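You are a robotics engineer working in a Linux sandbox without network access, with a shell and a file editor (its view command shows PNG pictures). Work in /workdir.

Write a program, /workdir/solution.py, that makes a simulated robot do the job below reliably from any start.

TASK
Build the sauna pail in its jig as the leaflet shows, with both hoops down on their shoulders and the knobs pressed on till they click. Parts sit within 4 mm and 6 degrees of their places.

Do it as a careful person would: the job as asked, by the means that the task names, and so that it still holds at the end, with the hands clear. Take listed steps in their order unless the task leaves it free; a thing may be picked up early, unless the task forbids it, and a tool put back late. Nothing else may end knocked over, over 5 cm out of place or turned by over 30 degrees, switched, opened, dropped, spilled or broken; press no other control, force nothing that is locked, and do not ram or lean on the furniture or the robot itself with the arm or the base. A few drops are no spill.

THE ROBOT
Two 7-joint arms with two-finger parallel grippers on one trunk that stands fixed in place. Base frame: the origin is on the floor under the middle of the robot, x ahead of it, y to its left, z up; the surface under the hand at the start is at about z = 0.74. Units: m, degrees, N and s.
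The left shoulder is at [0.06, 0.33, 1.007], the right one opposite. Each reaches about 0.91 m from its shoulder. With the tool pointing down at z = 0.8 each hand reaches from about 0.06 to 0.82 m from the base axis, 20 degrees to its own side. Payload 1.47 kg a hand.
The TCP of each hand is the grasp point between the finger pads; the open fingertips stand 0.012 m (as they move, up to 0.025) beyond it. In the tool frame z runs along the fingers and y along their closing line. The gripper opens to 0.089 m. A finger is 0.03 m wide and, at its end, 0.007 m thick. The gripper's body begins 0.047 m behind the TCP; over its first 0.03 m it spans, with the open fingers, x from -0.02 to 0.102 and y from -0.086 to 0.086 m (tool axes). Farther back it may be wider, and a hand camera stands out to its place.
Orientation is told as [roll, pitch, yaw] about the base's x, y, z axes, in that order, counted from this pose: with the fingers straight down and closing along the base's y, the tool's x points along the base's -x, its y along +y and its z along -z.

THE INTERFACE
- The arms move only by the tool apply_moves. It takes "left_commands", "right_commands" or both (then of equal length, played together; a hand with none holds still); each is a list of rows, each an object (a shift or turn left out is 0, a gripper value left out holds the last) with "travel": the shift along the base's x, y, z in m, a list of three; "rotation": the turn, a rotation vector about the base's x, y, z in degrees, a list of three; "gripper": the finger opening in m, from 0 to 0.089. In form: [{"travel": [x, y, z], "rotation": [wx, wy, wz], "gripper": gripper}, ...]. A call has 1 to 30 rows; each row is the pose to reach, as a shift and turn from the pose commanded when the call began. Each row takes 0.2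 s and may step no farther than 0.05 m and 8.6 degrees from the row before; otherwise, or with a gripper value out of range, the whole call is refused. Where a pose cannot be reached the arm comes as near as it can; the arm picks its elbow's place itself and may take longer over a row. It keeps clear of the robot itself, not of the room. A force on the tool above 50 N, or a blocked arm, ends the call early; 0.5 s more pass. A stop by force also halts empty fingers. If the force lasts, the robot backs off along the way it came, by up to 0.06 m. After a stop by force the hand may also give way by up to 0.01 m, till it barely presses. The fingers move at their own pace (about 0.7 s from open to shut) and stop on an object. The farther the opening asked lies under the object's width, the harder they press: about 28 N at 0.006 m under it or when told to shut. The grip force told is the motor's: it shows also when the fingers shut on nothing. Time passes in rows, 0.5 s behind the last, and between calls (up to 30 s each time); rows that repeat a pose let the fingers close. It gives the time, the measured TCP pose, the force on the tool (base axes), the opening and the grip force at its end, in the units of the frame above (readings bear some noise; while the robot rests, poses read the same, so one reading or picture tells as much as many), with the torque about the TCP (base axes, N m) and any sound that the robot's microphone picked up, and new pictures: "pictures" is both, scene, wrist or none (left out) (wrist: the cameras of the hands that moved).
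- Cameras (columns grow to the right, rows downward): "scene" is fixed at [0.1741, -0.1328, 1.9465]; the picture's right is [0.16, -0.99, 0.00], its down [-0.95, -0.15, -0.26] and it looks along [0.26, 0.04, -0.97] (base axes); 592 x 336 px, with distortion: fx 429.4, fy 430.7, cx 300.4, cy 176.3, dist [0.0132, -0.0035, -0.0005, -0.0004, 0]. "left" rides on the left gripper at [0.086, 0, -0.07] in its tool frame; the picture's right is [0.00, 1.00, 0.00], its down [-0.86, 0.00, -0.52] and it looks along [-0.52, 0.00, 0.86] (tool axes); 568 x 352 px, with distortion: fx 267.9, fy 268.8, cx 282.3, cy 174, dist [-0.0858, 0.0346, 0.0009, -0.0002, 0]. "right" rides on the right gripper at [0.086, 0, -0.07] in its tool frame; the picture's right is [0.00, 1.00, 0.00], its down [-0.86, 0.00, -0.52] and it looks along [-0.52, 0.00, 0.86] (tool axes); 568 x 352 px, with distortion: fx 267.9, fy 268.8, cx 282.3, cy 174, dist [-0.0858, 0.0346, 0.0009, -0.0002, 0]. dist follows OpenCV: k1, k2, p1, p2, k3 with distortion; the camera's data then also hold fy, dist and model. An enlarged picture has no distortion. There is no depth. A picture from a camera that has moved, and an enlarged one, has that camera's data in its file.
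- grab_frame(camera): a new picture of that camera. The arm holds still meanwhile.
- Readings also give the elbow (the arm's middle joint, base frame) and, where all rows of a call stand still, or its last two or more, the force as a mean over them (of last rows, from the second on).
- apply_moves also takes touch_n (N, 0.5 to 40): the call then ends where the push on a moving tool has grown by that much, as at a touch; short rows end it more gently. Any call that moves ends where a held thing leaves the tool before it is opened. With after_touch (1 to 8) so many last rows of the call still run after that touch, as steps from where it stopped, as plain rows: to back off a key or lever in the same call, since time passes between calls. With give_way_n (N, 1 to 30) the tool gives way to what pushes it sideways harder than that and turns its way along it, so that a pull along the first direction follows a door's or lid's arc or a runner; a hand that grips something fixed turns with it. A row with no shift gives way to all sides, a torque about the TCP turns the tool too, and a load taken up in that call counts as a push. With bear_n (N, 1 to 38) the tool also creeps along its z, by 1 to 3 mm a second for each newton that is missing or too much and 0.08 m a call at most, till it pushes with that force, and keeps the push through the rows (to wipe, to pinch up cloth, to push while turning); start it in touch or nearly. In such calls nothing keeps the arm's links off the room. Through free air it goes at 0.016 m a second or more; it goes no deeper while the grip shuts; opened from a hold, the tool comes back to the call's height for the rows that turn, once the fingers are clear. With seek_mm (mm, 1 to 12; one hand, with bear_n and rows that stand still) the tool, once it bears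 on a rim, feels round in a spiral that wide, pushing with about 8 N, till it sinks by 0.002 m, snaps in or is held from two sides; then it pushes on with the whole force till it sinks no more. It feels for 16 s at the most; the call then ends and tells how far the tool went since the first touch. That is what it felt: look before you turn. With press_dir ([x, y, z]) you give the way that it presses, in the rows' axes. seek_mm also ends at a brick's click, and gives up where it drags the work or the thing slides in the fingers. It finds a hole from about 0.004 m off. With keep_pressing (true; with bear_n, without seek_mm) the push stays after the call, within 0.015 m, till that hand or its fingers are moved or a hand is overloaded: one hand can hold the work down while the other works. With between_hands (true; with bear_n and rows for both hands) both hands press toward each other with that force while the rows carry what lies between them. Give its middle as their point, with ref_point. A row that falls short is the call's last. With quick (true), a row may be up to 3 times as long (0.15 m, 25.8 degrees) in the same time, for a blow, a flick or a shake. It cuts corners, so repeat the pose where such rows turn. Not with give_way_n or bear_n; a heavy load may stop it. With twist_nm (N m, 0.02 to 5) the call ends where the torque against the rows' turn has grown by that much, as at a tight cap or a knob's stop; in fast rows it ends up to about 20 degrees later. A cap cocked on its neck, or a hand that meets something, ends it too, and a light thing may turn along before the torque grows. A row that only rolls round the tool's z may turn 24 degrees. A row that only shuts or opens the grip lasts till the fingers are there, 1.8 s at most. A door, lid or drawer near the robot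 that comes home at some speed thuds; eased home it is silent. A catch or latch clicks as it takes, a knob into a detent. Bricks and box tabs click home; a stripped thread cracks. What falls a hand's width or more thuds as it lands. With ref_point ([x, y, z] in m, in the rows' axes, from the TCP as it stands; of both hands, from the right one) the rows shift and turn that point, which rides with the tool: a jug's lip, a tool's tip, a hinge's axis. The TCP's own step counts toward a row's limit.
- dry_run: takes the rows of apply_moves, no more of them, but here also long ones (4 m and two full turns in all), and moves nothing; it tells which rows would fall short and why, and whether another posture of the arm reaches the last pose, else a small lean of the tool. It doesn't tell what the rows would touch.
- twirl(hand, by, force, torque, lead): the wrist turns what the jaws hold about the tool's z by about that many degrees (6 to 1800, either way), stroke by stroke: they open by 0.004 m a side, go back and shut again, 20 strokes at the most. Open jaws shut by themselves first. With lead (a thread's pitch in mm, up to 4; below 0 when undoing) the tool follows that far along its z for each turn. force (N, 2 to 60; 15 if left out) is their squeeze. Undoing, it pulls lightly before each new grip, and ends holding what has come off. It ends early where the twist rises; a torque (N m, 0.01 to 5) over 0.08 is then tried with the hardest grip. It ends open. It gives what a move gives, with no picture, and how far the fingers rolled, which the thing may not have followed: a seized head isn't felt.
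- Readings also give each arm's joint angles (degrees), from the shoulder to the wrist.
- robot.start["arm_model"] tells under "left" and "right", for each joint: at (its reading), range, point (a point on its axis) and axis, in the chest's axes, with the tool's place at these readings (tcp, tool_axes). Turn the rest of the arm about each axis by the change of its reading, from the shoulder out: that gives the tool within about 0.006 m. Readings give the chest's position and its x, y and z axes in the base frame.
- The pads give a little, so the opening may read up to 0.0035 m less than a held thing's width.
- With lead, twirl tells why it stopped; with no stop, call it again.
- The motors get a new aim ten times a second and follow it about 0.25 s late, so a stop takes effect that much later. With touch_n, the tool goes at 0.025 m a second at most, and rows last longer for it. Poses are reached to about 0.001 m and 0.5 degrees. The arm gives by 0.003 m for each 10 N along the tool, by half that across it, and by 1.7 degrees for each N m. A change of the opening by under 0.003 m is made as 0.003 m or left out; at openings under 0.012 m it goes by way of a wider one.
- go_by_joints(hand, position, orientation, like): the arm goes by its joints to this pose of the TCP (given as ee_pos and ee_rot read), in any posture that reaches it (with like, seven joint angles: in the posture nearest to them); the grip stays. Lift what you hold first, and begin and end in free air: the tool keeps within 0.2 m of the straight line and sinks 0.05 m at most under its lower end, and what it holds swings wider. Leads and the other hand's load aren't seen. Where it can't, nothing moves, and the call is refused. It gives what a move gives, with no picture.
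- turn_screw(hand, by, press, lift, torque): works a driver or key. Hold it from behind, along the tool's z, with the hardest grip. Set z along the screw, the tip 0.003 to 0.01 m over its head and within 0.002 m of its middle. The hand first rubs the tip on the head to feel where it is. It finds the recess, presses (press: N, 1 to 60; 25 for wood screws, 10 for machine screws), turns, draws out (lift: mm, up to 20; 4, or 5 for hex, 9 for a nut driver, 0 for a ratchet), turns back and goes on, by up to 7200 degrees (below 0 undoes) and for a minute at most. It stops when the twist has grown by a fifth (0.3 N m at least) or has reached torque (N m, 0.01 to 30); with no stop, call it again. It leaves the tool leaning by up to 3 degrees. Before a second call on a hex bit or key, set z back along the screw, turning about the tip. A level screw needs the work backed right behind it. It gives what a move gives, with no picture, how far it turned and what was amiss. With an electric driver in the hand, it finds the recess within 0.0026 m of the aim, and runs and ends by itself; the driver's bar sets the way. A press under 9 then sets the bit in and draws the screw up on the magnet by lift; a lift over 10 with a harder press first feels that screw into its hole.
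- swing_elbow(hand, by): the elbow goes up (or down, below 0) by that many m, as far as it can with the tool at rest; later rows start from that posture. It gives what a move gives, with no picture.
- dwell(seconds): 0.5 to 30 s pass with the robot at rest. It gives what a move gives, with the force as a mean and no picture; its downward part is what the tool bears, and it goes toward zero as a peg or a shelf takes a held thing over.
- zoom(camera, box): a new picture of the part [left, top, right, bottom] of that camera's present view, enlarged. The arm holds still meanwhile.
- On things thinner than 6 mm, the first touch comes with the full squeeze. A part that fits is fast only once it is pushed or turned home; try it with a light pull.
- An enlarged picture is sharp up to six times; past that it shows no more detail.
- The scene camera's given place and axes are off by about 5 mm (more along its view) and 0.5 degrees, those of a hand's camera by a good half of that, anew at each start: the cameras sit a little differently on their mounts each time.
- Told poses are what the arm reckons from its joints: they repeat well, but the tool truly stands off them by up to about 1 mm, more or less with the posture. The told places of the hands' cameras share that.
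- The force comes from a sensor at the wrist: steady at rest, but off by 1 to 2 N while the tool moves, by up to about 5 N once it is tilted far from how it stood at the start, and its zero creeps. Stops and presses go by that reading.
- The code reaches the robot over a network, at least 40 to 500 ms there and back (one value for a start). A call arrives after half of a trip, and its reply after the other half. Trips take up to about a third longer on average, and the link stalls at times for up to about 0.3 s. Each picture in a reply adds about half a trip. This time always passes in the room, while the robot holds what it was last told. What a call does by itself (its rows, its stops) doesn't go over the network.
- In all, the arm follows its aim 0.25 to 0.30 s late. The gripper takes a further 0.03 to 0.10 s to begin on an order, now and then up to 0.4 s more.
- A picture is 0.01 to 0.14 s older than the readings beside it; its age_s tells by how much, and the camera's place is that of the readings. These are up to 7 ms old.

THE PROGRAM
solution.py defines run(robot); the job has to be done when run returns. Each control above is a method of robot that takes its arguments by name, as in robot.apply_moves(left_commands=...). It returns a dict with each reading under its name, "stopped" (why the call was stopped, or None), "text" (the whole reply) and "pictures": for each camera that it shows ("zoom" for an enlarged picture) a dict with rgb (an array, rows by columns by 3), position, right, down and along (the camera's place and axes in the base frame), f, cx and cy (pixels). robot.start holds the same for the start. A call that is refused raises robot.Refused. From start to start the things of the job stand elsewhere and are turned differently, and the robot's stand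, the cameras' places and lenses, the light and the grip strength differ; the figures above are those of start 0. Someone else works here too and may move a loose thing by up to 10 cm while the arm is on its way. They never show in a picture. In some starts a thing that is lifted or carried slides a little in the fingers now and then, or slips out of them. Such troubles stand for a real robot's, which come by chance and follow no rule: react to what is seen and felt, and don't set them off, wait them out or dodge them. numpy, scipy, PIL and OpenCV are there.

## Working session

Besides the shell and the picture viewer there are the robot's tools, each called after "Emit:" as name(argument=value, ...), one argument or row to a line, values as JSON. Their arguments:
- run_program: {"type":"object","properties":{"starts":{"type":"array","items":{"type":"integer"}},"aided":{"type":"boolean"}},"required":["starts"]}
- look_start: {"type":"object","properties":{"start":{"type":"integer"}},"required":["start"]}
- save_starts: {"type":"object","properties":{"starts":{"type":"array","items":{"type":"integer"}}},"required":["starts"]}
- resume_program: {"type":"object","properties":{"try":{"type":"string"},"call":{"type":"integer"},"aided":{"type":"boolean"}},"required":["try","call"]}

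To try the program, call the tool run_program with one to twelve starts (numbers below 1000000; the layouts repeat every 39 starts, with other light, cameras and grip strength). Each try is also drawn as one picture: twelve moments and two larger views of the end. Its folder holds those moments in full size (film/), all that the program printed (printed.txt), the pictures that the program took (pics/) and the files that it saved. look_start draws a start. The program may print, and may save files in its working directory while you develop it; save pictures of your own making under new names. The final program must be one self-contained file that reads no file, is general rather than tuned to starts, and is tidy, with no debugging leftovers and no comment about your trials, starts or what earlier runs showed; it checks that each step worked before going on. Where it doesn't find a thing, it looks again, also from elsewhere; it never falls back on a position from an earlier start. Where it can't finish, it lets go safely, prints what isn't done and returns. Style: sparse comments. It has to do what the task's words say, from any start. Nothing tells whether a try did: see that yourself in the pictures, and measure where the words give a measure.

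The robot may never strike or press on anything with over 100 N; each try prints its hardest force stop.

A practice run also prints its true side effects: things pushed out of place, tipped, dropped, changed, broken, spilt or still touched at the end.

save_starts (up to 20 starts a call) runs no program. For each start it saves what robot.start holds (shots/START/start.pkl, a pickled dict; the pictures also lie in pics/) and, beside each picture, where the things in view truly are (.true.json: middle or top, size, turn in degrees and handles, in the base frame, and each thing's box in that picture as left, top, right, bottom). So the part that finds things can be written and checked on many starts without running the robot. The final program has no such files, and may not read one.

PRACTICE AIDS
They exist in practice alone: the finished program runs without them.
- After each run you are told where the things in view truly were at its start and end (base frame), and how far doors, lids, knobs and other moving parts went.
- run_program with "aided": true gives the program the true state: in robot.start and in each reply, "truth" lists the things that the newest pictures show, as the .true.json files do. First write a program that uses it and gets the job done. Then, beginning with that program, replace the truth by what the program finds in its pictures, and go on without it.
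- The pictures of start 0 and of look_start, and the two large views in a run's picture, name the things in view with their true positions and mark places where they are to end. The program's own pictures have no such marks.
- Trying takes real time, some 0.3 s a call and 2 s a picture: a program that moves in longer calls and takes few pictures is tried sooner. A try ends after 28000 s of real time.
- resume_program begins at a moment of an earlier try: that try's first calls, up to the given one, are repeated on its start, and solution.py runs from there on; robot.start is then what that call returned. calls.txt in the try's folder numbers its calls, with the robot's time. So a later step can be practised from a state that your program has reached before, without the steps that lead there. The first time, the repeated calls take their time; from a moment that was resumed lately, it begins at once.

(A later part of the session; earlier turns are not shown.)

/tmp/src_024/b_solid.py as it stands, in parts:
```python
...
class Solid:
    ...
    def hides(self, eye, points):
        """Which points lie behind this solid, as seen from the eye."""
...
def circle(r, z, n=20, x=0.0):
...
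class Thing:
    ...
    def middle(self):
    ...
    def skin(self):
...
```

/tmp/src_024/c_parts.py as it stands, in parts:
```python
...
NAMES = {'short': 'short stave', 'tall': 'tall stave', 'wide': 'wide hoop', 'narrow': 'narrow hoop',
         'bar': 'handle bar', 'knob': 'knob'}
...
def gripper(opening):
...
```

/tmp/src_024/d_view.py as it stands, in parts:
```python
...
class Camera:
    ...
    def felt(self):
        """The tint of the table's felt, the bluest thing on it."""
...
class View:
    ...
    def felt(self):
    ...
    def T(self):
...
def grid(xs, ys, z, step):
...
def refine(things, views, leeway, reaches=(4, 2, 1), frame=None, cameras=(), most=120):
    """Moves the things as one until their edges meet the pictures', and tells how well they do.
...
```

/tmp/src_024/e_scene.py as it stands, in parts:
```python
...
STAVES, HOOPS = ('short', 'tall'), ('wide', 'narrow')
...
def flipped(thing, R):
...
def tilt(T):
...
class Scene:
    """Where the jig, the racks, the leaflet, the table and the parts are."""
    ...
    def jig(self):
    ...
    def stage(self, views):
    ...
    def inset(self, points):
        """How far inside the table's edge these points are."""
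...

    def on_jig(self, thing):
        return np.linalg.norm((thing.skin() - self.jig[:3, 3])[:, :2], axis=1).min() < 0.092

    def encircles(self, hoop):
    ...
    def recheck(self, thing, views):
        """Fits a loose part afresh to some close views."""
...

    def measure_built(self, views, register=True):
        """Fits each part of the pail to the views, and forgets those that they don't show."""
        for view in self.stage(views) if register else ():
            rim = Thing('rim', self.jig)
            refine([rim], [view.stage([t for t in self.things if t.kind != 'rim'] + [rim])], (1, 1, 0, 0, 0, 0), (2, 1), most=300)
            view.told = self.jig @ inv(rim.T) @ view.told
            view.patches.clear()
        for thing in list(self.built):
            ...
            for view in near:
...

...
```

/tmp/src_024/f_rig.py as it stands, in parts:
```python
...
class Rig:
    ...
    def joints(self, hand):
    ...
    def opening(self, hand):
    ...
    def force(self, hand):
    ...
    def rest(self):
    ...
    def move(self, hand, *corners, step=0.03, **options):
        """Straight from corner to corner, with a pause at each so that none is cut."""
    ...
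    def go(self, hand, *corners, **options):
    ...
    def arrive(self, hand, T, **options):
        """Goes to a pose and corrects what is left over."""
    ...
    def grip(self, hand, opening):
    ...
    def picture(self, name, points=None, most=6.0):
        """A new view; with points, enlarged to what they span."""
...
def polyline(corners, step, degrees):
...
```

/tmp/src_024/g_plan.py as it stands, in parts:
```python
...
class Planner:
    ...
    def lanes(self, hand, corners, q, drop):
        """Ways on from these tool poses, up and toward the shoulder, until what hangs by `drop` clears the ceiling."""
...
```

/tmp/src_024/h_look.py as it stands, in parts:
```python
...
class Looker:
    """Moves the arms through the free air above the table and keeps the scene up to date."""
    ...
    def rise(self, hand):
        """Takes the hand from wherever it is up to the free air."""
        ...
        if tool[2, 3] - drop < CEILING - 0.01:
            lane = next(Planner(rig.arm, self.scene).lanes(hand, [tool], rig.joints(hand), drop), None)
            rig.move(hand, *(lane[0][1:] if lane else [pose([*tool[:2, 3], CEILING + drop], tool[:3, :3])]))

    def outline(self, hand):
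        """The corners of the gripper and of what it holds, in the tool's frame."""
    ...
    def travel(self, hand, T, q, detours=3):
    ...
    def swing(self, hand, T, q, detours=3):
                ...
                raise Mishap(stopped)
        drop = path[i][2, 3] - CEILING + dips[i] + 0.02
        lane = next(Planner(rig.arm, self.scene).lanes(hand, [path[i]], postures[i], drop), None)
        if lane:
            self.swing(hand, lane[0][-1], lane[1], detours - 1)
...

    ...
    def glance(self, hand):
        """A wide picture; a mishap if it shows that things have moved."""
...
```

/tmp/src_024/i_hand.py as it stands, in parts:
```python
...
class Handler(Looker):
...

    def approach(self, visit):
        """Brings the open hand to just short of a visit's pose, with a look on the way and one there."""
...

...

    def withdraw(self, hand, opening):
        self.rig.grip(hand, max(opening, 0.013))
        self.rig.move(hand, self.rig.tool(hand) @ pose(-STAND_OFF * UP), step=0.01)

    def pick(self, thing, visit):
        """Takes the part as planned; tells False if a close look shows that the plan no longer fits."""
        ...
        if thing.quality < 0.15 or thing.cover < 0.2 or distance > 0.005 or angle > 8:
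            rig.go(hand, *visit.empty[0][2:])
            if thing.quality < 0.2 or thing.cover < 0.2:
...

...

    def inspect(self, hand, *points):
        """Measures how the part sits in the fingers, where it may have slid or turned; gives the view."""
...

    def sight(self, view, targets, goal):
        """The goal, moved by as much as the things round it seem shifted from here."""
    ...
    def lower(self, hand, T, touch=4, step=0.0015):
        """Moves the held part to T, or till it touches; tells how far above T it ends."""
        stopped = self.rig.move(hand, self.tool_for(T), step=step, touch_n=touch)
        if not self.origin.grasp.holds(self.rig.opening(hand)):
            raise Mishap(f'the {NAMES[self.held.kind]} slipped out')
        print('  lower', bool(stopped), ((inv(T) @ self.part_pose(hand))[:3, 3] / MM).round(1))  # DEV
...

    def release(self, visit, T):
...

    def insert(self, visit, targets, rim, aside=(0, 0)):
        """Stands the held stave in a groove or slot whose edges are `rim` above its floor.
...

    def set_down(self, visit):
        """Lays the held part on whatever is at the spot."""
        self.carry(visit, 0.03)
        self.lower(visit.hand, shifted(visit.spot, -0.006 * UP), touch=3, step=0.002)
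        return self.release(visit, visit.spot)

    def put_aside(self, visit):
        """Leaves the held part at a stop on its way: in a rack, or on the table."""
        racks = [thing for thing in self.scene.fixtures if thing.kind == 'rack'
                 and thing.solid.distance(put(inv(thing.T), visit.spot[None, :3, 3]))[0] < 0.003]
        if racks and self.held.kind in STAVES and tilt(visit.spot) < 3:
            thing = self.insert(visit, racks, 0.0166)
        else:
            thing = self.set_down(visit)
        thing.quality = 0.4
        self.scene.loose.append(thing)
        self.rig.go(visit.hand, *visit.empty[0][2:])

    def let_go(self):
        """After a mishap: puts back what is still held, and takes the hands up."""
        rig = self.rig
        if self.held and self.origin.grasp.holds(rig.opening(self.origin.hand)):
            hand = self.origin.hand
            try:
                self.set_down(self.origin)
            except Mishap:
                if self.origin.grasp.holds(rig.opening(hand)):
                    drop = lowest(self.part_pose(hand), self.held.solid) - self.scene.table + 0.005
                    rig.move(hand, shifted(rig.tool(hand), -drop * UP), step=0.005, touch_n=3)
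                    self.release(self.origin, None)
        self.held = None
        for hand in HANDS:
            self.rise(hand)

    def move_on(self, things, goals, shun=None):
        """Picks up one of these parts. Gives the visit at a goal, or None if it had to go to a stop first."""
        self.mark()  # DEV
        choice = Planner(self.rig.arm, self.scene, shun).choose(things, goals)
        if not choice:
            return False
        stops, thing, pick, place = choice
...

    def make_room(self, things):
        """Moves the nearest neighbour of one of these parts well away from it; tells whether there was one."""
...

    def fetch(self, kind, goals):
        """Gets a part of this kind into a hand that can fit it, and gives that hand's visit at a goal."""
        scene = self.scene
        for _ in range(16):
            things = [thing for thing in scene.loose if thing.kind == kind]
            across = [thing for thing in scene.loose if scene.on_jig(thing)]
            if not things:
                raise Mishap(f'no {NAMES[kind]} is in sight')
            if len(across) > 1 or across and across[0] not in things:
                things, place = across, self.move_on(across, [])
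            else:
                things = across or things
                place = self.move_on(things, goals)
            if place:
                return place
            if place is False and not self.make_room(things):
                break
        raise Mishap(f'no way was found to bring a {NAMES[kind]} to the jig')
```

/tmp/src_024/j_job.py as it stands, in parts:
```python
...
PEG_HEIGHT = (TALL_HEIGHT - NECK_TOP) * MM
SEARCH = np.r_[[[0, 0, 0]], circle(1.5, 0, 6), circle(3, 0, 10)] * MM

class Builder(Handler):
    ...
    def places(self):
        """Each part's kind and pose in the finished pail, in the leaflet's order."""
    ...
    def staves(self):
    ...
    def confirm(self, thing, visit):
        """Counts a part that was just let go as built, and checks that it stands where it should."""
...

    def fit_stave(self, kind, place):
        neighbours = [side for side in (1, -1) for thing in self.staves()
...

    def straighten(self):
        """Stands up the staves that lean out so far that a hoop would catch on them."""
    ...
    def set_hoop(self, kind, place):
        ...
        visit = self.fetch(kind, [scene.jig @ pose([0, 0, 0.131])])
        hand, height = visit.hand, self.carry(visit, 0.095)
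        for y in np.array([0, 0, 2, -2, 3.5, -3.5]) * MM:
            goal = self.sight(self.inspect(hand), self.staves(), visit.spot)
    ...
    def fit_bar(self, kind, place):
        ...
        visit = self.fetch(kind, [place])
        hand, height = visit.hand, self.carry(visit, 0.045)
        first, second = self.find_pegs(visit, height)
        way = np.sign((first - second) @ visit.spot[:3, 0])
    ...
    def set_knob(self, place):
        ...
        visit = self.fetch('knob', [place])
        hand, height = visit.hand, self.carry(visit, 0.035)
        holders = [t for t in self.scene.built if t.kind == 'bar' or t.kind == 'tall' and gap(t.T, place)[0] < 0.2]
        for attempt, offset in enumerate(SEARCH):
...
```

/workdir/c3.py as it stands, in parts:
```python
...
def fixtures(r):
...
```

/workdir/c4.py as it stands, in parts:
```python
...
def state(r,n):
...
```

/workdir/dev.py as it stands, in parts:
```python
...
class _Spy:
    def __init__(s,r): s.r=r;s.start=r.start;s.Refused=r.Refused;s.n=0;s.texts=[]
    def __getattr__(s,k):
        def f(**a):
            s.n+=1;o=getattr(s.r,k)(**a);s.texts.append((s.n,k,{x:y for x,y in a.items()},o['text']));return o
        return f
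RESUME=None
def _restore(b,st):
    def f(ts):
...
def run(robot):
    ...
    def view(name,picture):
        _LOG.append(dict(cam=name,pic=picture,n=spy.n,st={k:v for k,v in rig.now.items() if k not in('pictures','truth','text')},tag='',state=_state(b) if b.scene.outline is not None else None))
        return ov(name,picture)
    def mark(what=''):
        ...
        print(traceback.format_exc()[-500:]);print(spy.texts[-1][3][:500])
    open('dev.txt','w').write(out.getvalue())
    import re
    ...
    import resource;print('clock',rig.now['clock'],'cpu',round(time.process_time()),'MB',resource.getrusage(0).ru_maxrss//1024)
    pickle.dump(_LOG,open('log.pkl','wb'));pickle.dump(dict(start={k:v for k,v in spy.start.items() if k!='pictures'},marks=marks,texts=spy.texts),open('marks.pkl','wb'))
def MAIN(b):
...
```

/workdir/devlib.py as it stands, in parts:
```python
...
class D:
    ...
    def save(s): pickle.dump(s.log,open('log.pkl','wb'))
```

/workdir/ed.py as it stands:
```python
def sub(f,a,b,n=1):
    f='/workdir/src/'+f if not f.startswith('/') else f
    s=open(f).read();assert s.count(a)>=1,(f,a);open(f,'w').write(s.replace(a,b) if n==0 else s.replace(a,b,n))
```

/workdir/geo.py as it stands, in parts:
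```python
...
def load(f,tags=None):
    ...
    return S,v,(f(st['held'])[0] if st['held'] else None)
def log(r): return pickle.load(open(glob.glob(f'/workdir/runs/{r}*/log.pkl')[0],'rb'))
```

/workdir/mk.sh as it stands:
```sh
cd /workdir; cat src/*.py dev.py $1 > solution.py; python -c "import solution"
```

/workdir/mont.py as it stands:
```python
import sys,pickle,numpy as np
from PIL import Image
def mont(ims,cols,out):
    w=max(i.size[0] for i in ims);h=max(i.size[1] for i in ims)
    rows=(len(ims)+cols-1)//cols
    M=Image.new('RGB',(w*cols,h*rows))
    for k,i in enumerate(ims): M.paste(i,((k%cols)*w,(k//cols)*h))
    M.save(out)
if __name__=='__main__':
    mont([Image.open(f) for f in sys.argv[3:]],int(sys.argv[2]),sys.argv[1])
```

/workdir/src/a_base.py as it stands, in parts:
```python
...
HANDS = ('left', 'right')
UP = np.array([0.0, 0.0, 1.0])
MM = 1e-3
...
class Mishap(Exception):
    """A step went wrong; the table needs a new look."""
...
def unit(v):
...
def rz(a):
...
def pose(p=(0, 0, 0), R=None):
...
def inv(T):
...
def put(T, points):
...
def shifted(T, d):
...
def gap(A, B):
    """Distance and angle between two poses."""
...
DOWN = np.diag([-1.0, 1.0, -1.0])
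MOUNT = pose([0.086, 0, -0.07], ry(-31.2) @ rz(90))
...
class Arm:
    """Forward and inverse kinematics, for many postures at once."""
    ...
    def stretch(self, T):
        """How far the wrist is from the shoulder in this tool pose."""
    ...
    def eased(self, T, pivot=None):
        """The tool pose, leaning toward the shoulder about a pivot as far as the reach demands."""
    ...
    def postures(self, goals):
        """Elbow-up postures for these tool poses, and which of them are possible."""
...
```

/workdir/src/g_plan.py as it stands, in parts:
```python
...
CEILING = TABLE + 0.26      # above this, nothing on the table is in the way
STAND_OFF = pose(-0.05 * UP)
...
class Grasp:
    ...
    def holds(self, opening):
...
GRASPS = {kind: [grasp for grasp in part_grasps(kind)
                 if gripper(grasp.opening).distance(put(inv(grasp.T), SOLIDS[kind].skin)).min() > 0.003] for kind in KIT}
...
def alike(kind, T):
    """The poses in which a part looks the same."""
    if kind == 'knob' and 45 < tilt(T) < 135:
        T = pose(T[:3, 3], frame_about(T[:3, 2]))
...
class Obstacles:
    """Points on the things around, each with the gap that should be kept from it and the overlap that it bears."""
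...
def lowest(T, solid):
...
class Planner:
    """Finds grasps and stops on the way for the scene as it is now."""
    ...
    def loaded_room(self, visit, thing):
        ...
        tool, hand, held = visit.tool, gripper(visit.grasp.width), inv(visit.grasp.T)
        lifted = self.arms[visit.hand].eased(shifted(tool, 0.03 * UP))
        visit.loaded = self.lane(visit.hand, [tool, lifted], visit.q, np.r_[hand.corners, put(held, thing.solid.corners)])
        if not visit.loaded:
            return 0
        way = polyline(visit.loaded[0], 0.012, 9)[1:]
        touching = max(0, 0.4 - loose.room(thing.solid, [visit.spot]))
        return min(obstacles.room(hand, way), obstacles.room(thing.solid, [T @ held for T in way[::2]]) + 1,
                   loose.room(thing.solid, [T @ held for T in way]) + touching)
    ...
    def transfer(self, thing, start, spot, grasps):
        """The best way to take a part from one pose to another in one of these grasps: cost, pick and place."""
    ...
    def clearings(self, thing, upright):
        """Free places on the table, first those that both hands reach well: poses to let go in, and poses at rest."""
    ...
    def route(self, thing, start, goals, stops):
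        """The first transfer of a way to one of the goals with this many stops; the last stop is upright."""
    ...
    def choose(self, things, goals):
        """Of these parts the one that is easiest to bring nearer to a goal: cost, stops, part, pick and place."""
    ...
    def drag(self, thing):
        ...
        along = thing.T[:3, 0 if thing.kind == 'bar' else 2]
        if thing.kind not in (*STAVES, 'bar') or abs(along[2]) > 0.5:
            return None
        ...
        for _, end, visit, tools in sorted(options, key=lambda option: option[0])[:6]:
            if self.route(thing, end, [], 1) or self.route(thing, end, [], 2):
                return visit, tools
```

```bash
cd /workdir && cat > /tmp/e.py <<'E'
import sys,re;sys.path.insert(0,'/workdir')
from ed import sub
def between(f,a,b,new):
    p='/workdir/src/'+f;s=open(p).read();i=s.index(a);j=s.index(b,i) if b else len(s);open(p,'w').write(s[:i]+new+s[j:])
sub('h_look.py','''            lane = next(Planner(rig.arm, self.scene).lanes(hand, [tool], rig.joints(hand), drop), None)
''','''            lane = Planner(rig.arm, self.scene).lane(hand, [tool], rig.joints(hand), self.outline(hand))
''')
sub('h_look.py','''        drop = path[i][2, 3] - CEILING + dips[i] + 0.02
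        lane = next(Planner(rig.arm, self.scene).lanes(hand, [path[i]], postures[i], drop), None)
''','''        lane = Planner(rig.arm, self.scene).lane(hand, [path[i]], postures[i], self.outline(hand))
''')
between('i_hand.py','    def approach(self, visit):','    def withdraw(','''    def enter(self, visit, lane):
        """Goes to the upper end of a lane; one that can't be got to is shunned from then on."""
        try:
            self.travel(visit.hand, lane[0][-1], lane[1])
        except Mishap:
            if not self.held or self.holding():
                self.scene.blocked.append(visit.tool)
            raise

    def holding(self):
        return self.held and self.origin.grasp.holds(self.rig.opening(self.origin.hand))

    def approach(self, visit):
        """Brings the open hand to just short of a visit's pose, with a look on the way and one there."""
        _, back, top, _ = visit.empty[0]
        self.enter(visit, visit.empty)
        views = [self.glance(visit.hand)]
        self.rig.go(visit.hand, top, back, grip=max(visit.grasp.opening + 0.02, 0.035))
        return views + [self.glance(visit.hand)]

    def leave(self, visit):
        self.rig.go(visit.hand, *visit.empty[0][2:])

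    def close_on(self, visit, tool):
        """Moves the fingers in round a part and shuts them."""
        rig, hand = self.rig, visit.hand
        rig.arrive(hand, rig.arm[hand].eased(tool @ STAND_OFF), grip=visit.opening)
        rig.move(hand, tool, step=0.005, touch_n=5)
        if gap(rig.tool(hand), tool)[0] < 0.004:
            rig.arrive(hand, tool)
            rig.grip(hand, 0)
        print('  grip', rig.opening(hand), rig.force(hand), np.round(gap(rig.tool(hand), tool), 4))  # DEV
        if not visit.grasp.holds(rig.opening(hand)):
            self.scene.blocked.append(tool)
            self.withdraw(hand, visit.opening)
            raise Mishap('the fingers missed a part')

''')
sub('i_hand.py','self.rig.move(hand, self.rig.tool(hand) @ pose(-STAND_OFF * UP), step=0.01)','self.rig.move(hand, self.rig.arm[hand].eased(self.rig.tool(hand) @ STAND_OFF), step=0.01)')
between('i_hand.py','    def pick(self, thing, visit):','    def inspect(','''    def aim(self, thing, visit):
        """Goes up to a loose part and gives the tool pose on it, or None if a close look shows that the plan won't fit."""
        views, planned = self.approach(visit), thing.T
        self.scene.recheck(thing, views)
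        tool = thing.T @ inv(planned) @ visit.tool
        print('  pick', round(thing.quality, 2), round(thing.cover, 2), np.round(gap(tool, visit.tool), 4))  # DEV
        self.note('pick', views[-1].stage(self.scene.things))  # DEV
        distance, angle = gap(tool, visit.tool)
        if thing.quality > 0.15 and thing.cover > 0.2 and distance < 0.005 and angle < 8:
            return tool
        self.leave(visit)
        if thing.quality < 0.2 or thing.cover < 0.2:
            raise Mishap(f'a {NAMES[thing.kind]} is not where it seemed to be')

    def pick(self, thing, visit):
        """Takes the part as planned, and tells whether it did."""
        rig, scene, hand, tool = self.rig, self.scene, visit.hand, self.aim(thing, visit)
        if tool is None:
            return False
        self.close_on(visit, shifted(tool, max(0, scene.table - lowest(tool, gripper(visit.grasp.width))) * UP))
        scene.loose.remove(thing)
        self.held, self.origin = Thing(thing.kind, inv(visit.grasp.T)), visit
        rig.go(hand, rig.arm[hand].eased(shifted(tool, 0.03 * UP)), step=0.006)
        rig.go(hand, *visit.loaded[0][2:])
        self.fault(hand)  # DEV
        return True

    def tool_for(self, T):
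        """The tool pose that puts the held part at T, leaning where that is too high to reach."""
        return self.rig.arm[self.origin.hand].eased(T @ inv(self.held.T), T[:3, 3])

    def part_pose(self, hand):
        return self.rig.tool(hand) @ self.held.T

    def carry(self, visit, height):
        """Brings the held part to this height over its spot."""
        top, over = visit.loaded[0][2], self.tool_for(shifted(visit.spot, height * UP))
        self.enter(visit, visit.loaded)
        self.rig.go(visit.hand, *[top] * (top[2, 3] > over[2, 3] + 0.01), over)

''')
sub('i_hand.py','''        if not self.origin.grasp.holds(self.rig.opening(hand)):
''','''        if not self.holding():
''')
between('i_hand.py','    def insert(self','    def make_room(','''    def set_down(self, visit):
        """Leaves the held part on whatever is at the spot. A stave only stays up if it is set down plumb."""
        self.carry(visit, 0.03)
        if self.held.kind in STAVES and tilt(visit.spot) < 3:
            self.inspect(visit.hand)
            self.rig.arrive(visit.hand, self.tool_for(shifted(visit.spot, 0.008 * UP)), step=0.01)
        self.lower(visit.hand, shifted(visit.spot, -0.006 * UP), touch=2.5)
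        return self.release(visit, visit.rest)

    def let_go(self):
        """After a mishap: puts back what is still held, and takes the hands up."""
        rig = self.rig
        if self.holding():
            hand = self.origin.hand
            try:
                self.set_down(self.origin)
            except Mishap:
                if self.holding():
                    drop = lowest(self.part_pose(hand), self.held.solid) - self.scene.table + 0.005
                    rig.move(hand, shifted(rig.tool(hand), -drop * UP), step=0.005, touch_n=3)
                    self.release(self.origin, None)
        self.held = None
        for hand in HANDS:
            self.rise(hand)

    def move_on(self, things, goals, shun=None, dearest=np.inf):
        """Picks up one of these parts and gives the visit at a goal; None if it didn't get that far, False if it can't."""
        self.mark()  # DEV
        choice = Planner(self.rig.arm, self.scene, shun).choose(things, goals)
        if not choice or choice[0] > dearest:
            return False
        _, stops, thing, pick, place = choice
        print(thing.kind, 'stops', stops, pick.hand, thing.middle.round(3), 'tilt', round(tilt(thing.T)), 'tool', round(180 - tilt(pick.tool)), round(180 - tilt(place.tool)), 'w', round(pick.grasp.width / MM), round(pick.cost, 1), round(place.cost, 1), round(choice[0], 1), 'to', place.spot[:3, 3].round(3))  # DEV
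        if self.pick(thing, pick):
            if not stops:
                return place
            self.scene.loose.append(self.set_down(place))
            self.scene.loose[-1].quality = 0.4
            self.leave(place)

    def drag(self, things):
        """Slides one of these parts, under the fingertips, out of a tight spot; tells whether there was a way."""
        rig, planner = self.rig, Planner(self.rig.arm, self.scene)
        for thing in things:
            plan = planner.drag(thing)
            if plan:
                visit, tools = plan
                print('drag', thing.kind, visit.hand, (tools[-1] - tools[0])[:2, 3].round(3))  # DEV
                hand, tool = visit.hand, self.aim(thing, visit)
                if tool is not None:
                    rig.grip(hand, 0)
                    rig.move(hand, shifted(tool, 0.005 * UP), shifted(tool, -0.008 * UP), step=0.004, touch_n=3)
                    start = rig.tool(hand)
                    rig.move(hand, *[shifted(start, (T - tools[0])[:3, 3]) for T in tools[1:]],
                             step=0.004, bear_n=5, press_dir=[0, 0, -1])
                    thing.T = shifted(thing.T, (rig.tool(hand) - start)[:3, 3] * [1, 1, 0])
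                    rig.move(hand, rig.arm[hand].eased(shifted(rig.tool(hand), 0.06 * UP)), step=0.01)
                    rig.grip(hand, 0.06)
                    self.scene.follow(thing, [rig.picture(hand)])
                return True
        return False

''')
between('i_hand.py','    def fetch(self',None,'''    def fetch(self, kind, goals):
        """Gets a part of this kind into a hand that can fit it, and gives that hand's visit at a goal.

        What lies across the jig goes first; so do staves that lie where the growing pail would shut them in.
        """
        scene = self.scene
        for _ in range(20):
            things, aims = [thing for thing in scene.loose if thing.kind == kind], goals
            across = [thing for thing in scene.loose if scene.from_jig(thing) < 0.092]
            fallen = [t for t in scene.loose if t.kind in STAVES and tilt(t.T) > 20 and scene.from_jig(t) < 0.17]
            if not things:
                raise Mishap(f'no {NAMES[kind]} is in sight')
            if across:
                things, aims = across, goals if len(across) == 1 and across[0] in things else []
            elif fallen and self.move_on(fallen, [], dearest=20) is None:
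                continue
            place = self.move_on(things, aims)
            if place:
                return place
            if place is False and not (self.drag(things) or self.make_room(things)):
                break
        raise Mishap(f'no way was found to bring a {NAMES[kind]} to the jig')
''')
sub('e_scene.py','''    def on_jig(self, thing):
        return np.linalg.norm((thing.skin() - self.jig[:3, 3])[:, :2], axis=1).min() < 0.092
''','''    def from_jig(self, thing):
        return np.linalg.norm((thing.skin() - self.jig[:3, 3])[:, :2], axis=1).min()
''')
sub('e_scene.py','''    def measure_built(self''','''    def follow(self, thing, views):
        """Fits a part that was slid along the table, and may have lagged or turned."""
        guesses = [Thing(thing.kind, pose(thing.middle + [x, y, 0], rz(yaw)) @ shifted(thing.T, -thing.middle))
                   for x, y, yaw in itertools.product((0, 0.008, -0.008), (0, 0.008, -0.008), (0, 9, -9, 18, -18))]
        for view in views:
            view.stage([other for other in self.things if other is not thing])
        thing.T = max(guesses, key=lambda guess: refine([guess], views, (6, 6, 0.5, 1, 1, 8), (6, 4, 2, 1))).T

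    def measure_built(self''')
between('j_job.py','    def fit_stave(self','    def straighten(','''    def backdrop(self, visit, T):
        """A pose near T in which the camera sees the held stave's foot against bare felt."""
        scene, solid = self.scene, self.held.solid
        obstacles = Obstacles(scene, scene.things)

        def room(poses):
            return min(obstacles.room(solid, poses), obstacles.room(gripper(visit.grasp.width), map(self.tool_for, poses)))

        def clutter(part):
            eye = put(self.tool_for(part), MOUNT[:3, 3])
            foot = grid((-0.004, 0.022), (0.006, 0.031), 0.0, 0.006).reshape(-1, 3) * [1, np.sign(put(inv(part), eye)[1]), 1]
            rays = put(part, foot) - eye
            ground = eye + rays * (scene.table - eye[2]) / rays[:, 2:]
            hidden = [thing.solid.hides(put(inv(thing.T), eye), put(inv(thing.T), ground)) for thing in scene.things]
            lean = gap(self.tool_for(part) @ self.held.T, part)[1]
            return np.any(hidden + [scene.inset(ground) < 0], 0).mean() + 2 * gap(part, T)[0] + lean / 100

        parts = [T @ pose([x, y, 0]) for x in (0, 0.025, 0.035, 0.045, 0.06, 0.08) for y in (0, 0.02, -0.02, 0.045, -0.045)]
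        return next(part for part in sorted(parts, key=clutter) if room(polyline([T, part], 0.008, 9)) >= room([T]) - 0.01)

    def sink(self, hand, goal, x, z):
        """Lowers the held stave from this offset toward the groove's floor; tells how far above that it ends."""
        self.rig.arrive(hand, self.tool_for(goal @ pose([x, 0, z])), step=0.002)
        above = self.lower(hand, goal @ pose([x, 0, -0.004])) - 0.004
        if 0.0015 < above < 0.014:
            above = self.lower(hand, goal @ pose([x, 0, -0.006]), touch=12) - 0.006
        return above

    def fit_stave(self, kind, place):
        """The stave comes down clear of its neighbours and moves in between them just over the base.

        If it misses the groove, it feels for the jig's rim and slides off that, against the base.
        """
        rig = self.rig
        sides = [side for side in (1, -1) for thing in self.staves()
                 if 0.02 < side * put(inv(place), thing.T[:3, 3])[1] < 0.04 and gap(place, thing.T)[0] < 0.04]
        visit = self.fetch(kind, [place])
        hand, aside = visit.hand, np.array([0.008 * bool(sides), -0.0015 * sum(sides), 0])
        self.carry(visit, HOVER)
        for wide in aside, 1.5 * aside, 2 * aside:
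            rig.go(hand, self.tool_for(self.backdrop(visit, shifted(place, HOVER * UP))), step=0.015)
            goal = self.sight(self.inspect(hand, put(place, circle(45, 20) * MM)), self.scene.fixtures[:2], place)
            rig.arrive(hand, self.tool_for(goal @ pose(wide + HOVER * UP)), step=0.015)
            if self.lower(hand, goal @ pose(wide + OVER_BASE * UP), step=0.005) < 0.003:
                rig.move(hand, self.tool_for(goal @ pose(OVER_BASE * UP)), step=0.002, touch_n=2.5)
                above = self.sink(hand, goal, 0, OVER_BASE) if put(inv(goal), self.part_pose(hand)[:3, 3])[0] < 0.003 else 1
                if 0.005 < above < OVER_BASE:
                    above = self.sink(hand, goal, 0.003, OVER_BASE)
                if 0.005 < above < OVER_BASE:
                    above = self.sink(hand, goal, -0.002, above + 0.0012)
                if above < 0.005:
                    return self.confirm(self.release(visit, place), visit)
                rig.go(hand, self.tool_for(goal @ pose(wide + OVER_BASE * UP)), step=0.004)
            rig.go(hand, self.tool_for(goal @ pose(wide + HOVER * UP)), step=0.01)
        raise Mishap('a stave would not go in')

''')
sub('j_job.py','''SEARCH = ''','''HOVER, OVER_BASE = 0.145, 0.025      # heights of a stave's foot above the groove's floor
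SEARCH = ''')
sub('j_job.py','''        hand, height = visit.hand, self.carry(visit, 0.095)
''','''        hand, height = visit.hand, 0.095
        self.carry(visit, height)
''')
sub('j_job.py','''        hand, height = visit.hand, self.carry(visit, 0.045)
''','''        hand, height = visit.hand, 0.045
        self.carry(visit, height)
''')
sub('j_job.py','''        hand, height = visit.hand, self.carry(visit, 0.035)
''','''        hand, height = visit.hand, 0.035
        self.carry(visit, height)
''')
sub('j_job.py','self.rig.go(visit.hand, *visit.empty[0][2:])','self.leave(visit)',0)
sub('j_job.py','rig.go(hand, *visit.empty[0][2:])','self.leave(visit)',0)
open('/workdir/ed.py','a').write('''
def between(f,a,b,new):
    p='/workdir/src/'+f if not f.startswith('/') else f
    s=open(p).read();i=s.index(a);j=s.index(b,i) if b else len(s);open(p,'w').write(s[:i]+new+s[j:])
''')
E
python /tmp/e.py; grep -n 'STAND_OFF\|lanes\|on_jig\|RACK_SLOTS' src/*.py | cut -c1-150
```

```text
src/b_solid.py:17:        self.planes = np.tile([0, 0, 0, -1.0], (len(pieces), max(p.shape[1] for p in self.pieces) + 2, 1))
src/b_solid.py:19:        for planes, (low, high) in zip(self.planes, self.pieces):
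src/b_solid.py:24:            planes[:len(normals)] = np.c_[normals, -(np.r_[low, high] @ normals.T).max(0)]
src/b_solid.py:53:        return (self.planes[..., :3] @ points.T + self.planes[..., 3:]).max(1).min(0)
src/b_solid.py:57:        normals = self.planes[..., :3].transpose(1, 0, 2)
src/b_solid.py:59:        cut = -(normals @ eye + self.planes[..., 3].T)[..., None] / rate
src/c_parts.py:15:RACK_SLOTS = 46.33 * np.arange(-3, 4)
src/c_parts.py:33:    x = np.r_[RACK_SLOTS[0] - 19.8, np.c_[RACK_SLOTS - 9.6, RACK_SLOTS + 9.6].ravel(), RACK_SLOTS[-1] + 19.8]
src/d_view.py:103:            for piece, planes in zip(thing.solid.pieces, thing.solid.planes):
src/d_view.py:108:                    windows.append((low, high, (planes @ inv(T)).astype(np.float32)))
src/d_view.py:112:            for low, high, planes in windows:
src/d_view.py:114:                a, b, c, d = planes.T[:, :, None, None]
src/g_plan.py:6:STAND_OFF = pose(-0.05 * UP)
src/g_plan.py:219:        """Works out a visit's lanes, and what their narrowness adds to its cost."""
src/g_plan.py:231:        lane = self.lane(visit.hand, [tool, arm.eased(tool @ STAND_OFF)], visit.q, hand.corners)
src/i_hand.py:34:        rig.arrive(hand, rig.arm[hand].eased(tool @ STAND_OFF), grip=visit.opening)
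src/i_hand.py:47:        self.rig.move(hand, self.rig.arm[hand].eased(self.rig.tool(hand) @ STAND_OFF), step=0.01)
```

```bash
cd /workdir && cat > /tmp/e.py <<'E'
import sys,re;sys.path.insert(0,'/workdir')
from ed import sub,between
f='/workdir/dev.py'
sub(f,"s.n=0;s.texts=[]","s.n=0;s.texts=[];s.truth=None")
sub(f,"o['text']));return o","o['text']));s.truth=o.get('truth') or s.truth;return o")
sub(f,"_LOG.append(dict(cam=name,pic=picture,","_LOG.append(dict(cam=name,truth=spy.truth,pic={**picture,'rgb':cv2.imencode('.jpg',picture['rgb'],[cv2.IMWRITE_JPEG_QUALITY,95,cv2.IMWRITE_JPEG_SAMPLING_FACTOR,cv2.IMWRITE_JPEG_SAMPLING_FACTOR_444])[1]},")
sub(f,"RESUME=None\n","""RESUME=None;FAULT={}
def _fault(self,hand):
    k=self.held.kind;v=FAULT.get(k)
    if v and v.pop(0):
        self.rig.grip(hand,self.rig.opening(hand)+0.012);raise Mishap('injected drop of '+k)
Looker.fault=_fault
_KIND={'short pale stave':'short','tall brown stave':'tall','wide copper hoop':'wide','narrow copper hoop':'narrow','pail handle bar':'bar','handle knob':'knob'}
""")
sub(f,"    open('dev.txt','w')","    if spy.truth: spy.grab_frame(camera='scene');_LOG.append(dict(cam='scene',truth=spy.truth))\n    open('dev.txt','w')")
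sub(f,"pickle.dump(_LOG,open('log.pkl','wb'));","[pickle.dump(_LOG[i:i+250],open(f'log{i//250}.pkl','wb')) for i in range(0,len(_LOG),250)];")
sub('/workdir/geo.py',"def log(r): return pickle.load(open(glob.glob(f'/workdir/runs/{r}*/log.pkl')[0],'rb'))","""def log(r):
    L=[l for f in sorted(glob.glob(f'/workdir/runs/{r}/log*.pkl')) for l in pickle.load(open(f,'rb'))]
    for l in L:
        if 'pic' in l and l['pic']['rgb'].ndim<3: l['pic']['rgb']=cv2.imdecode(l['pic']['rgb'],1)
    return L""")
E
python /tmp/e.py; cat > t8.py <<'E'
from c6 import *
def scene_of(s):
    fx,lo,out,off=pickle.load(open(f'v/scene{s}.pkl','rb'));S=Scene();S.outline=out
    S.fixtures=[Thing(k,T) for k,T in fx];S.loose=[Thing(k,T) for k,T in lo]
    for t in S.loose: t.quality=0.4
    return S
st=pickle.load(open('shots/3/start.pkl','rb'));arms0={h:Arm(st,h) for h in HANDS}
class Sim(Builder):
    def __init__(s,S,A):
        s.scene=S;s.rig=type('R',(),{})();s.rig.arm=A;s.out=[]
    def move_on(s,things,goals,shun=None,dearest=np.inf):
        t0=time.time();c=Planner(s.rig.arm,s.scene,shun).choose(things,goals);dt=time.time()-t0
        if not c or c[0]>dearest:
            if dearest==np.inf or dt>5: s.out.append(f'no({dt:.0f}s)')
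            return False
        _,n,t,a,b=c
        if n or a.cost>3 or b.cost>5: s.out.append(f'{t.kind[0]}{len(s.scene.built)}:{n}{"R" if shun else ""}{a.hand[0]}/t{tilt(t.T):.0f}/g{180-tilt(a.tool):.0f},{180-tilt(b.tool):.0f}/{a.cost:.0f},{b.cost:.0f}/{dt:.0f}s')
        t.T=b.rest
        if not n: s.scene.loose.remove(t);s.scene.built.append(t);return b
    def drag(s,things):
        for t in things:
            t0=time.time();p=Planner(s.rig.arm,s.scene).drag(t)
            if p: t.T=shifted(t.T,(p[1][-1]-p[1][0])[:3,3]);s.out.append(f'drag({time.time()-t0:.0f}s)');return True
def sim(r):
    if r.isdigit(): S,A=scene_of(r),arms0
    else: S,A,_=state(r,sorted(pickle.load(open(f'runs/{r}/marks.pkl','rb'))['marks'])[1])
    b=Sim(S,A);t0=time.time()
    try:
        for k,T in b.places():
            b.fetch(k,[S.jig@pose([0,0,0.131]) if k in HOOPS else T]);S.built[-1].T=T
    except Mishap as m: b.out.append(f'FAIL {m}');top(S).save(f'v/fail{r}.png')
    print(r,int(r.split('start')[-1])%39,S.jig[:2,3].round(2),f'{time.time()-t0:.0f}s',' '.join(b.out),flush=True)
if __name__=='__main__':
    for s in sys.argv[1:]: sim(s)
E
cp /tmp/scene*.pkl v/; sh mk.sh; export OMP_NUM_THREADS=1 OPENBLAS_NUM_THREADS=1; (python t8.py 1 12 13 16 25 27 32 33 > /tmp/o1 2>&1 &  python t8.py 024_start179 024_start180 024_start182 024_start186 024_start173 024_start156 024_start167 023_start119 023_start122 023_start127 023_start135 > /tmp/o2 2>&1; wait); cat /tmp/o1 /tmp/o2
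```

```text
Still running in the background as job /tmp/bash_jobs.1000/4c86e3fb3c70 (pid 2346).
```

```bash
cat /tmp/o1 /tmp/o2
```

```text
1 1 [ 0.48 -0.13] 162s t0:1l/t82/g40,41/1,0/2s no(0s) drag(1s) s13:1r/t89/g49,42/1,1/1s no(0s) drag(8s) no(0s) drag(7s) no(0s) drag(7s) no(0s) drag(7s) no(0s) drag(7s) no(0s) drag(7s) no(0s) drag(7s) no(0s) drag(7s) no(0s) drag(6s) no(0s) drag(6s) no(0s) drag(8s) no(0s) drag(8s) no(0s) drag(7s) no(0s) drag(7s) no(0s) drag(8s) no(0s) drag(7s) no(0s) drag(6s) no(0s) drag(7s) no(0s) drag(6s) no(0s) drag(6s) FAIL no way was found to bring a handle bar to the jig
12 12 [ 0.43 -0.13] 179s s0:1r/t88/g34,53/0,1/1s s13:1r/t78/g34,53/1,1/1s no(0s) drag(8s) no(0s) drag(8s) no(0s) drag(9s) no(0s) drag(9s) no(0s) drag(9s) no(0s) drag(9s) no(0s) drag(10s) no(0s) drag(8s) no(0s) drag(8s) no(0s) drag(8s) no(0s) drag(7s) no(0s) drag(6s) no(0s) drag(6s) no(0s) drag(6s) no(0s) drag(8s) no(0s) drag(8s) no(0s) drag(8s) no(0s) drag(8s) no(0s) drag(8s) no(0s) drag(7s) FAIL no way was found to bring a handle bar to the jig
13 13 [ 0.58 -0.08] 126s s0:1l/t81/g39,41/1,0/1s t1:1l/t0/g20,20/0,0/1s s13:1l/t0/g20,20/0,0/2s no(0s) drag(7s) no(0s) drag(7s) no(0s) drag(6s) no(0s) drag(5s) no(0s) drag(6s) no(0s) drag(5s) no(0s) drag(6s) no(0s) drag(5s) no(0s) drag(6s) no(0s) drag(5s) no(0s) drag(6s) no(0s) drag(5s) no(0s) drag(6s) no(0s) drag(5s) no(0s) drag(6s) no(0s) drag(5s) no(0s) drag(6s) no(0s) drag(5s) no(0s) drag(6s) no(0s) drag(5s) FAIL no way was found to bring a handle bar to the jig
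16 16 [0.58 0.02] 28s s0:1r/t87/g33,53/0,1/1s no(0s) drag(3s) s1:2r/t88/g18,18/1,0/4s no(1s) s1:1Rl/t0/g10,10/0,0/1s no(1s) s1:1Rr/t0/g2,3/0,0/1s no(1s) FAIL no way was found to bring a tall stave to the jig
024_start179 23 [ 0.48 -0.18] 190s s12:1r/t0/g32,32/0,0/2s no(0s) drag(6s) s13:2l/t88/g2,2/0,0/4s s13:1l/t88/g46,41/1,0/1s no(0s) drag(9s) no(0s) drag(8s) no(0s) drag(8s) no(0s) drag(8s) no(0s) drag(8s) no(0s) drag(8s) no(0s) drag(7s) no(0s) drag(8s) no(0s) drag(8s) no(0s) drag(8s) no(0s) drag(8s) no(0s) drag(8s) no(0s) drag(8s) no(0s) drag(8s) no(0s) drag(8s) no(0s) drag(9s) no(0s) drag(8s) no(0s) drag(9s) no(0s) drag(8s) no(0s) drag(8s) FAIL no way was found to bring a handle bar to the jig
024_start180 24 [ 0.48 -0.08] 157s s13:1l/t90/g33,60/0,1/1s no(0s) drag(7s) no(0s) drag(9s) no(0s) drag(8s) no(0s) drag(9s) no(0s) drag(8s) no(0s) drag(8s) no(0s) drag(8s) no(0s) drag(8s) no(0s) drag(8s) no(0s) drag(7s) no(0s) drag(7s) no(0s) drag(7s) no(0s) drag(6s) no(0s) drag(6s) no(0s) drag(6s) no(0s) drag(6s) no(0s) drag(6s) no(0s) drag(6s) no(0s) drag(6s) no(0s) drag(6s) FAIL no way was found to bring a handle bar to the jig
024_start182 26 [ 0.58 -0.13] 12s s11:1r/t0/g15,14/0,0/1s s12:2r/t88/g19,18/0,0/4s s12:1r/t88/g46,41/1,0/1s no(0s) FAIL no way was found to bring a short stave to the jig
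024_start186 30 [0.43 0.02] 129s s12:1l/t0/g30,29/0,0/1s no(0s) drag(5s) s13:2r/t88/g22,22/0,0/4s s13:1r/t88/g46,41/1,0/1s no(0s) drag(5s) no(0s) drag(5s) no(0s) drag(5s) no(0s) drag(5s) no(0s) drag(5s) no(0s) drag(5s) no(0s) drag(5s) no(0s) drag(5s) no(0s) drag(5s) no(0s) drag(5s) no(0s) drag(5s) no(0s) drag(5s) no(0s) drag(5s) no(0s) drag(5s) no(0s) drag(5s) no(0s) drag(5s) no(0s) drag(5s) no(0s) drag(5s) no(0s) drag(5s) no(0s) drag(5s) FAIL no way was found to bring a handle bar to the jig
```

```bash
cd /workdir; kill -- -$(cat /tmp/bash_jobs.1000/4c86e3fb3c70/pid); python - <<'E'
from ed import sub
sub('g_plan.py','''        way = polyline(visit.loaded[0], 0.012, 9)[1:]
''','''        way, lifted = polyline(visit.loaded[0], 0.012, 9)[1:], polyline(visit.loaded[0][1:], 0.025, 9)
''')
sub('g_plan.py','[T @ held for T in way[::2]]','[T @ held for T in lifted]')
sub('g_plan.py','''        lifted = self.arms[visit.hand].eased(shifted(tool, 0.03 * UP))
        visit.loaded = self.lane(visit.hand, [tool, lifted], visit.q,''','''        corners = [tool, self.arms[visit.hand].eased(shifted(tool, 0.03 * UP))]
        visit.loaded = self.lane(visit.hand, corners, visit.q,''')
sub('g_plan.py','''or abs(along[2]) > 0.5:''','''or abs(along[2]) > 0.5 or self.movable(thing, thing.T):''')
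sub('g_plan.py','''            if self.route(thing, end, [], 1) or self.route(thing, end, [], 2):
''','''            if self.movable(thing, end):
''')
sub('g_plan.py','''    def drag(self''','''    def movable(self, thing, start):
        return any(self.route(thing, start, [], stops) for stops in (1, 2))

    def drag(self''')
E
export OMP_NUM_THREADS=1 OPENBLAS_NUM_THREADS=1; (python t8.py 1 16 25 27 32 33 > /tmp/o1 2>&1 &  python t8.py 024_start182 024_start173 024_start156 024_start167 023_start119 023_start122 023_start127 023_start135 > /tmp/o2 2>&1; wait); cat /tmp/o1 /tmp/o2;  python -c "
from mont import mont
from PIL import Image
import glob,re
fs=[l.split()[0] for f in ('/tmp/o1','/tmp/o2') for l in open(f) if 'FAIL' in l];print(fs)
mont([Image.open(f'v/fail{f}.png') for f in fs],3,'v/a.png')"
```

```text
1 1 [ 0.48 -0.13] 14s t0:1l/t82/g40,41/1,0/1s no(0s) drag(1s) s13:1r/t89/g49,42/1,1/1s
16 16 [0.58 0.02] 37s s0:1r/t87/g33,53/0,1/1s no(0s) drag(3s) s1:2r/t88/g18,18/1,0/4s no(1s) s1:1Rl/t0/g10,10/0,0/1s no(1s) s1:1Rr/t0/g2,3/0,0/1s no(1s) drag(6s) t1:2l/t94/g4,3/9,0/2s t1:1l/t94/g51,43/1,1/1s s11:1r/t88/g46,41/1,0/1s s12:1l/t88/g35,53/0,1/1s FAIL no short stave is in sight
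25 25 [ 0.48 -0.13] 16s no(0s) drag(5s) t1:2r/t83/g32,18/1,0/2s t1:1l/t88/g46,41/1,0/1s
27 27 [ 0.53 -0.18] 15s no(0s) no(0s) s1:1Rr/t0/g2,3/2,0/1s t1:1r/t73/g20,53/3,1/0s t1:1l/t0/g30,29/0,0/1s s13:1r/t52/g3,53/4,1/0s
32 32 [ 0.43 -0.13] 13s s0:2l/t87/g24,22/0,0/4s s12:1l/t88/g46,41/1,0/1s s13:1r/t79/g38,41/0,0/1s
33 33 [ 0.43 -0.08] 8s t1:1l/t90/g50,42/2,1/1s s13:1l/t88/g46,41/1,0/1s
024_start182 26 [ 0.58 -0.13] 12s s11:1r/t0/g15,14/0,0/1s s12:2r/t88/g19,18/0,0/5s s12:1r/t88/g46,41/1,0/1s no(0s) FAIL no way was found to bring a short stave to the jig
024_start173 17 [ 0.58 -0.03] 13s s13:2r/t94/g36,37/0,0/4s s13:1r/t94/g51,43/1,1/1s
024_start156 0 [ 0.53 -0.08] 9s s13:1l/t80/g38,41/0,0/1s
024_start167 11 [ 0.53 -0.03] 9s s0:1l/t88/g34,53/0,1/1s
023_start119 2 [ 0.48 -0.13] 8s s13:1l/t94/g52,41/1,0/1s
023_start122 5 [ 0.43 -0.08] 12s s0:2r/t88/g42,42/1,1/2s s13:1l/t88/g46,41/1,0/1s
023_start127 10 [ 0.48 -0.08] 9s t0:1r/t93/g51,43/1,1/0s
023_start135 18 [ 0.48 -0.03] 14s s0:2l/t88/g42,42/1,1/2s t0:2l/t90/g27,28/0,0/1s t1:1l/t90/g32,60/0,1/1s s12:1r/t88/g34,53/0,1/1s s13:1r/t88/g34,53/3,1/1s
['16', '024_start182']
```

View /workdir/v/a.png

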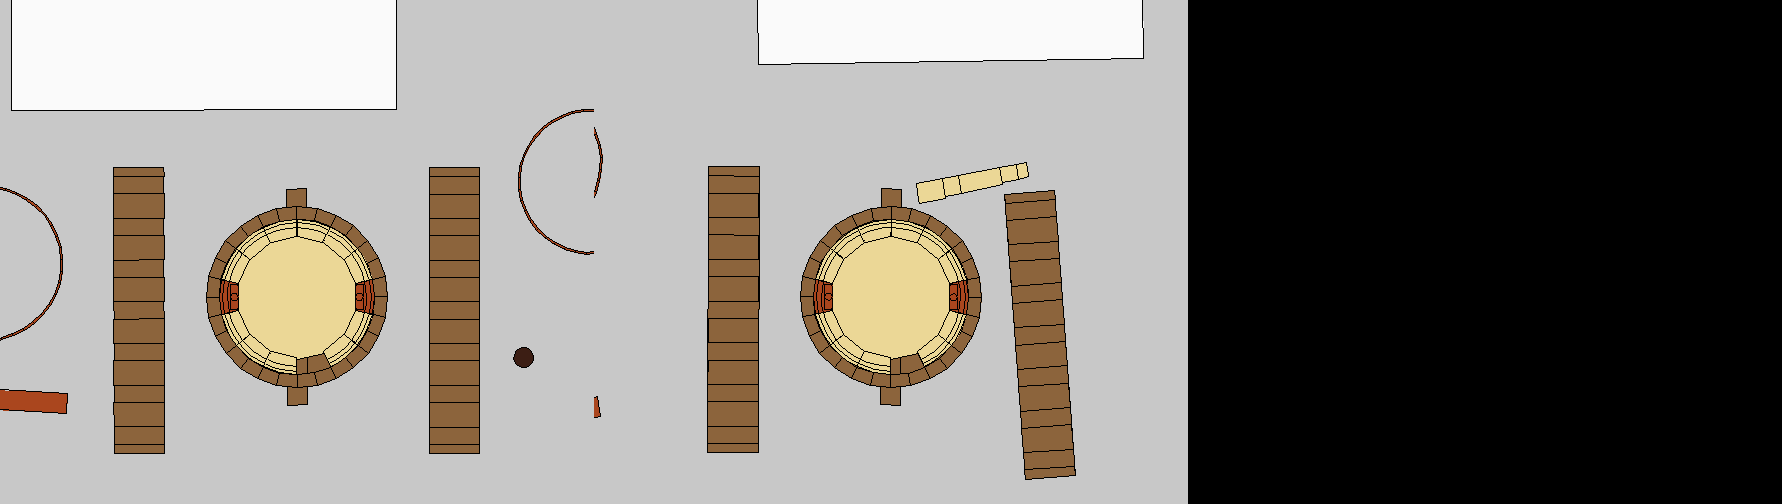

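```bash
cd /workdir; python - <<'E'
from ed import sub
sub('g_plan.py','''    """The poses in which a part looks the same."""
''','''    """The poses in which a part looks the same, or into which the shutting fingers roll a stave that lies on edge."""
    if kind in STAVES and abs(T[2, 1]) > 0.9:
        return [T, flipped(Thing(kind, T), rz(-np.degrees(np.arctan(T[2, 0] / T[2, 1])))).T]
''')
E
cat > x1.py <<'E'

RESUME=('024_start173',177)
def MAIN(b):
    S,rig=b.scene,b.rig
    h='right';arm=rig.arm[h];T=pose([0.6,-0.62,1.03],DOWN);b.travel(h,T,arm.postures(T)[0][0])
    d=unit((T[:3,3]-arm.point[0])*[1,1,0])
    for s in (0.636,0.640,0.643,0.645,0.647):
        while arm.stretch(T)<s: T=shifted(T,d*0.0005)
        print(s,rig.move(h,T,T.copy()),np.round(gap(T,rig.tool(h)),4),rig.joints(h))
    rig.move(h,shifted(T,-0.08*d))
    import random
    for kind,n in (('tall',4),('short',4)):
        for i in range(n):
            t=[t for t in S.loose if t.kind==kind][-1]
            if tilt(t.T)<10:
                P=Planner(rig.arm,S);c=P.clearings(t,False);random.shuffle(c)
                ws=[(w[0],j,w) for j,(sp,_) in enumerate(c[:25]) for w in [P.transfer(t,t.T,sp,GRASPS[kind])] if w and (abs(sp[2,1])>0.9)==(i==1)]
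                _,a,p=min(ws)[2];print('lay',kind,p.spot[2,:2].round(1))
                if not b.pick(t,a): continue
                t=b.set_down(p);t.quality=0.4;S.loose.append(t);b.leave(p)
            for _ in range(2):
                if t in S.loose: b.move_on([t],[])
            t=S.loose[-1];T0=t.T;rig.rest();v=rig.picture(b.origin.hand);S.recheck(t,[v]);b.note('stood',v.stage(S.things))
            print('STOOD',round(t.quality,2),round(t.cover,2),np.round(gap(T0,t.T),4))
E
sh mk.sh x1.py
```

```text
(no output)
```

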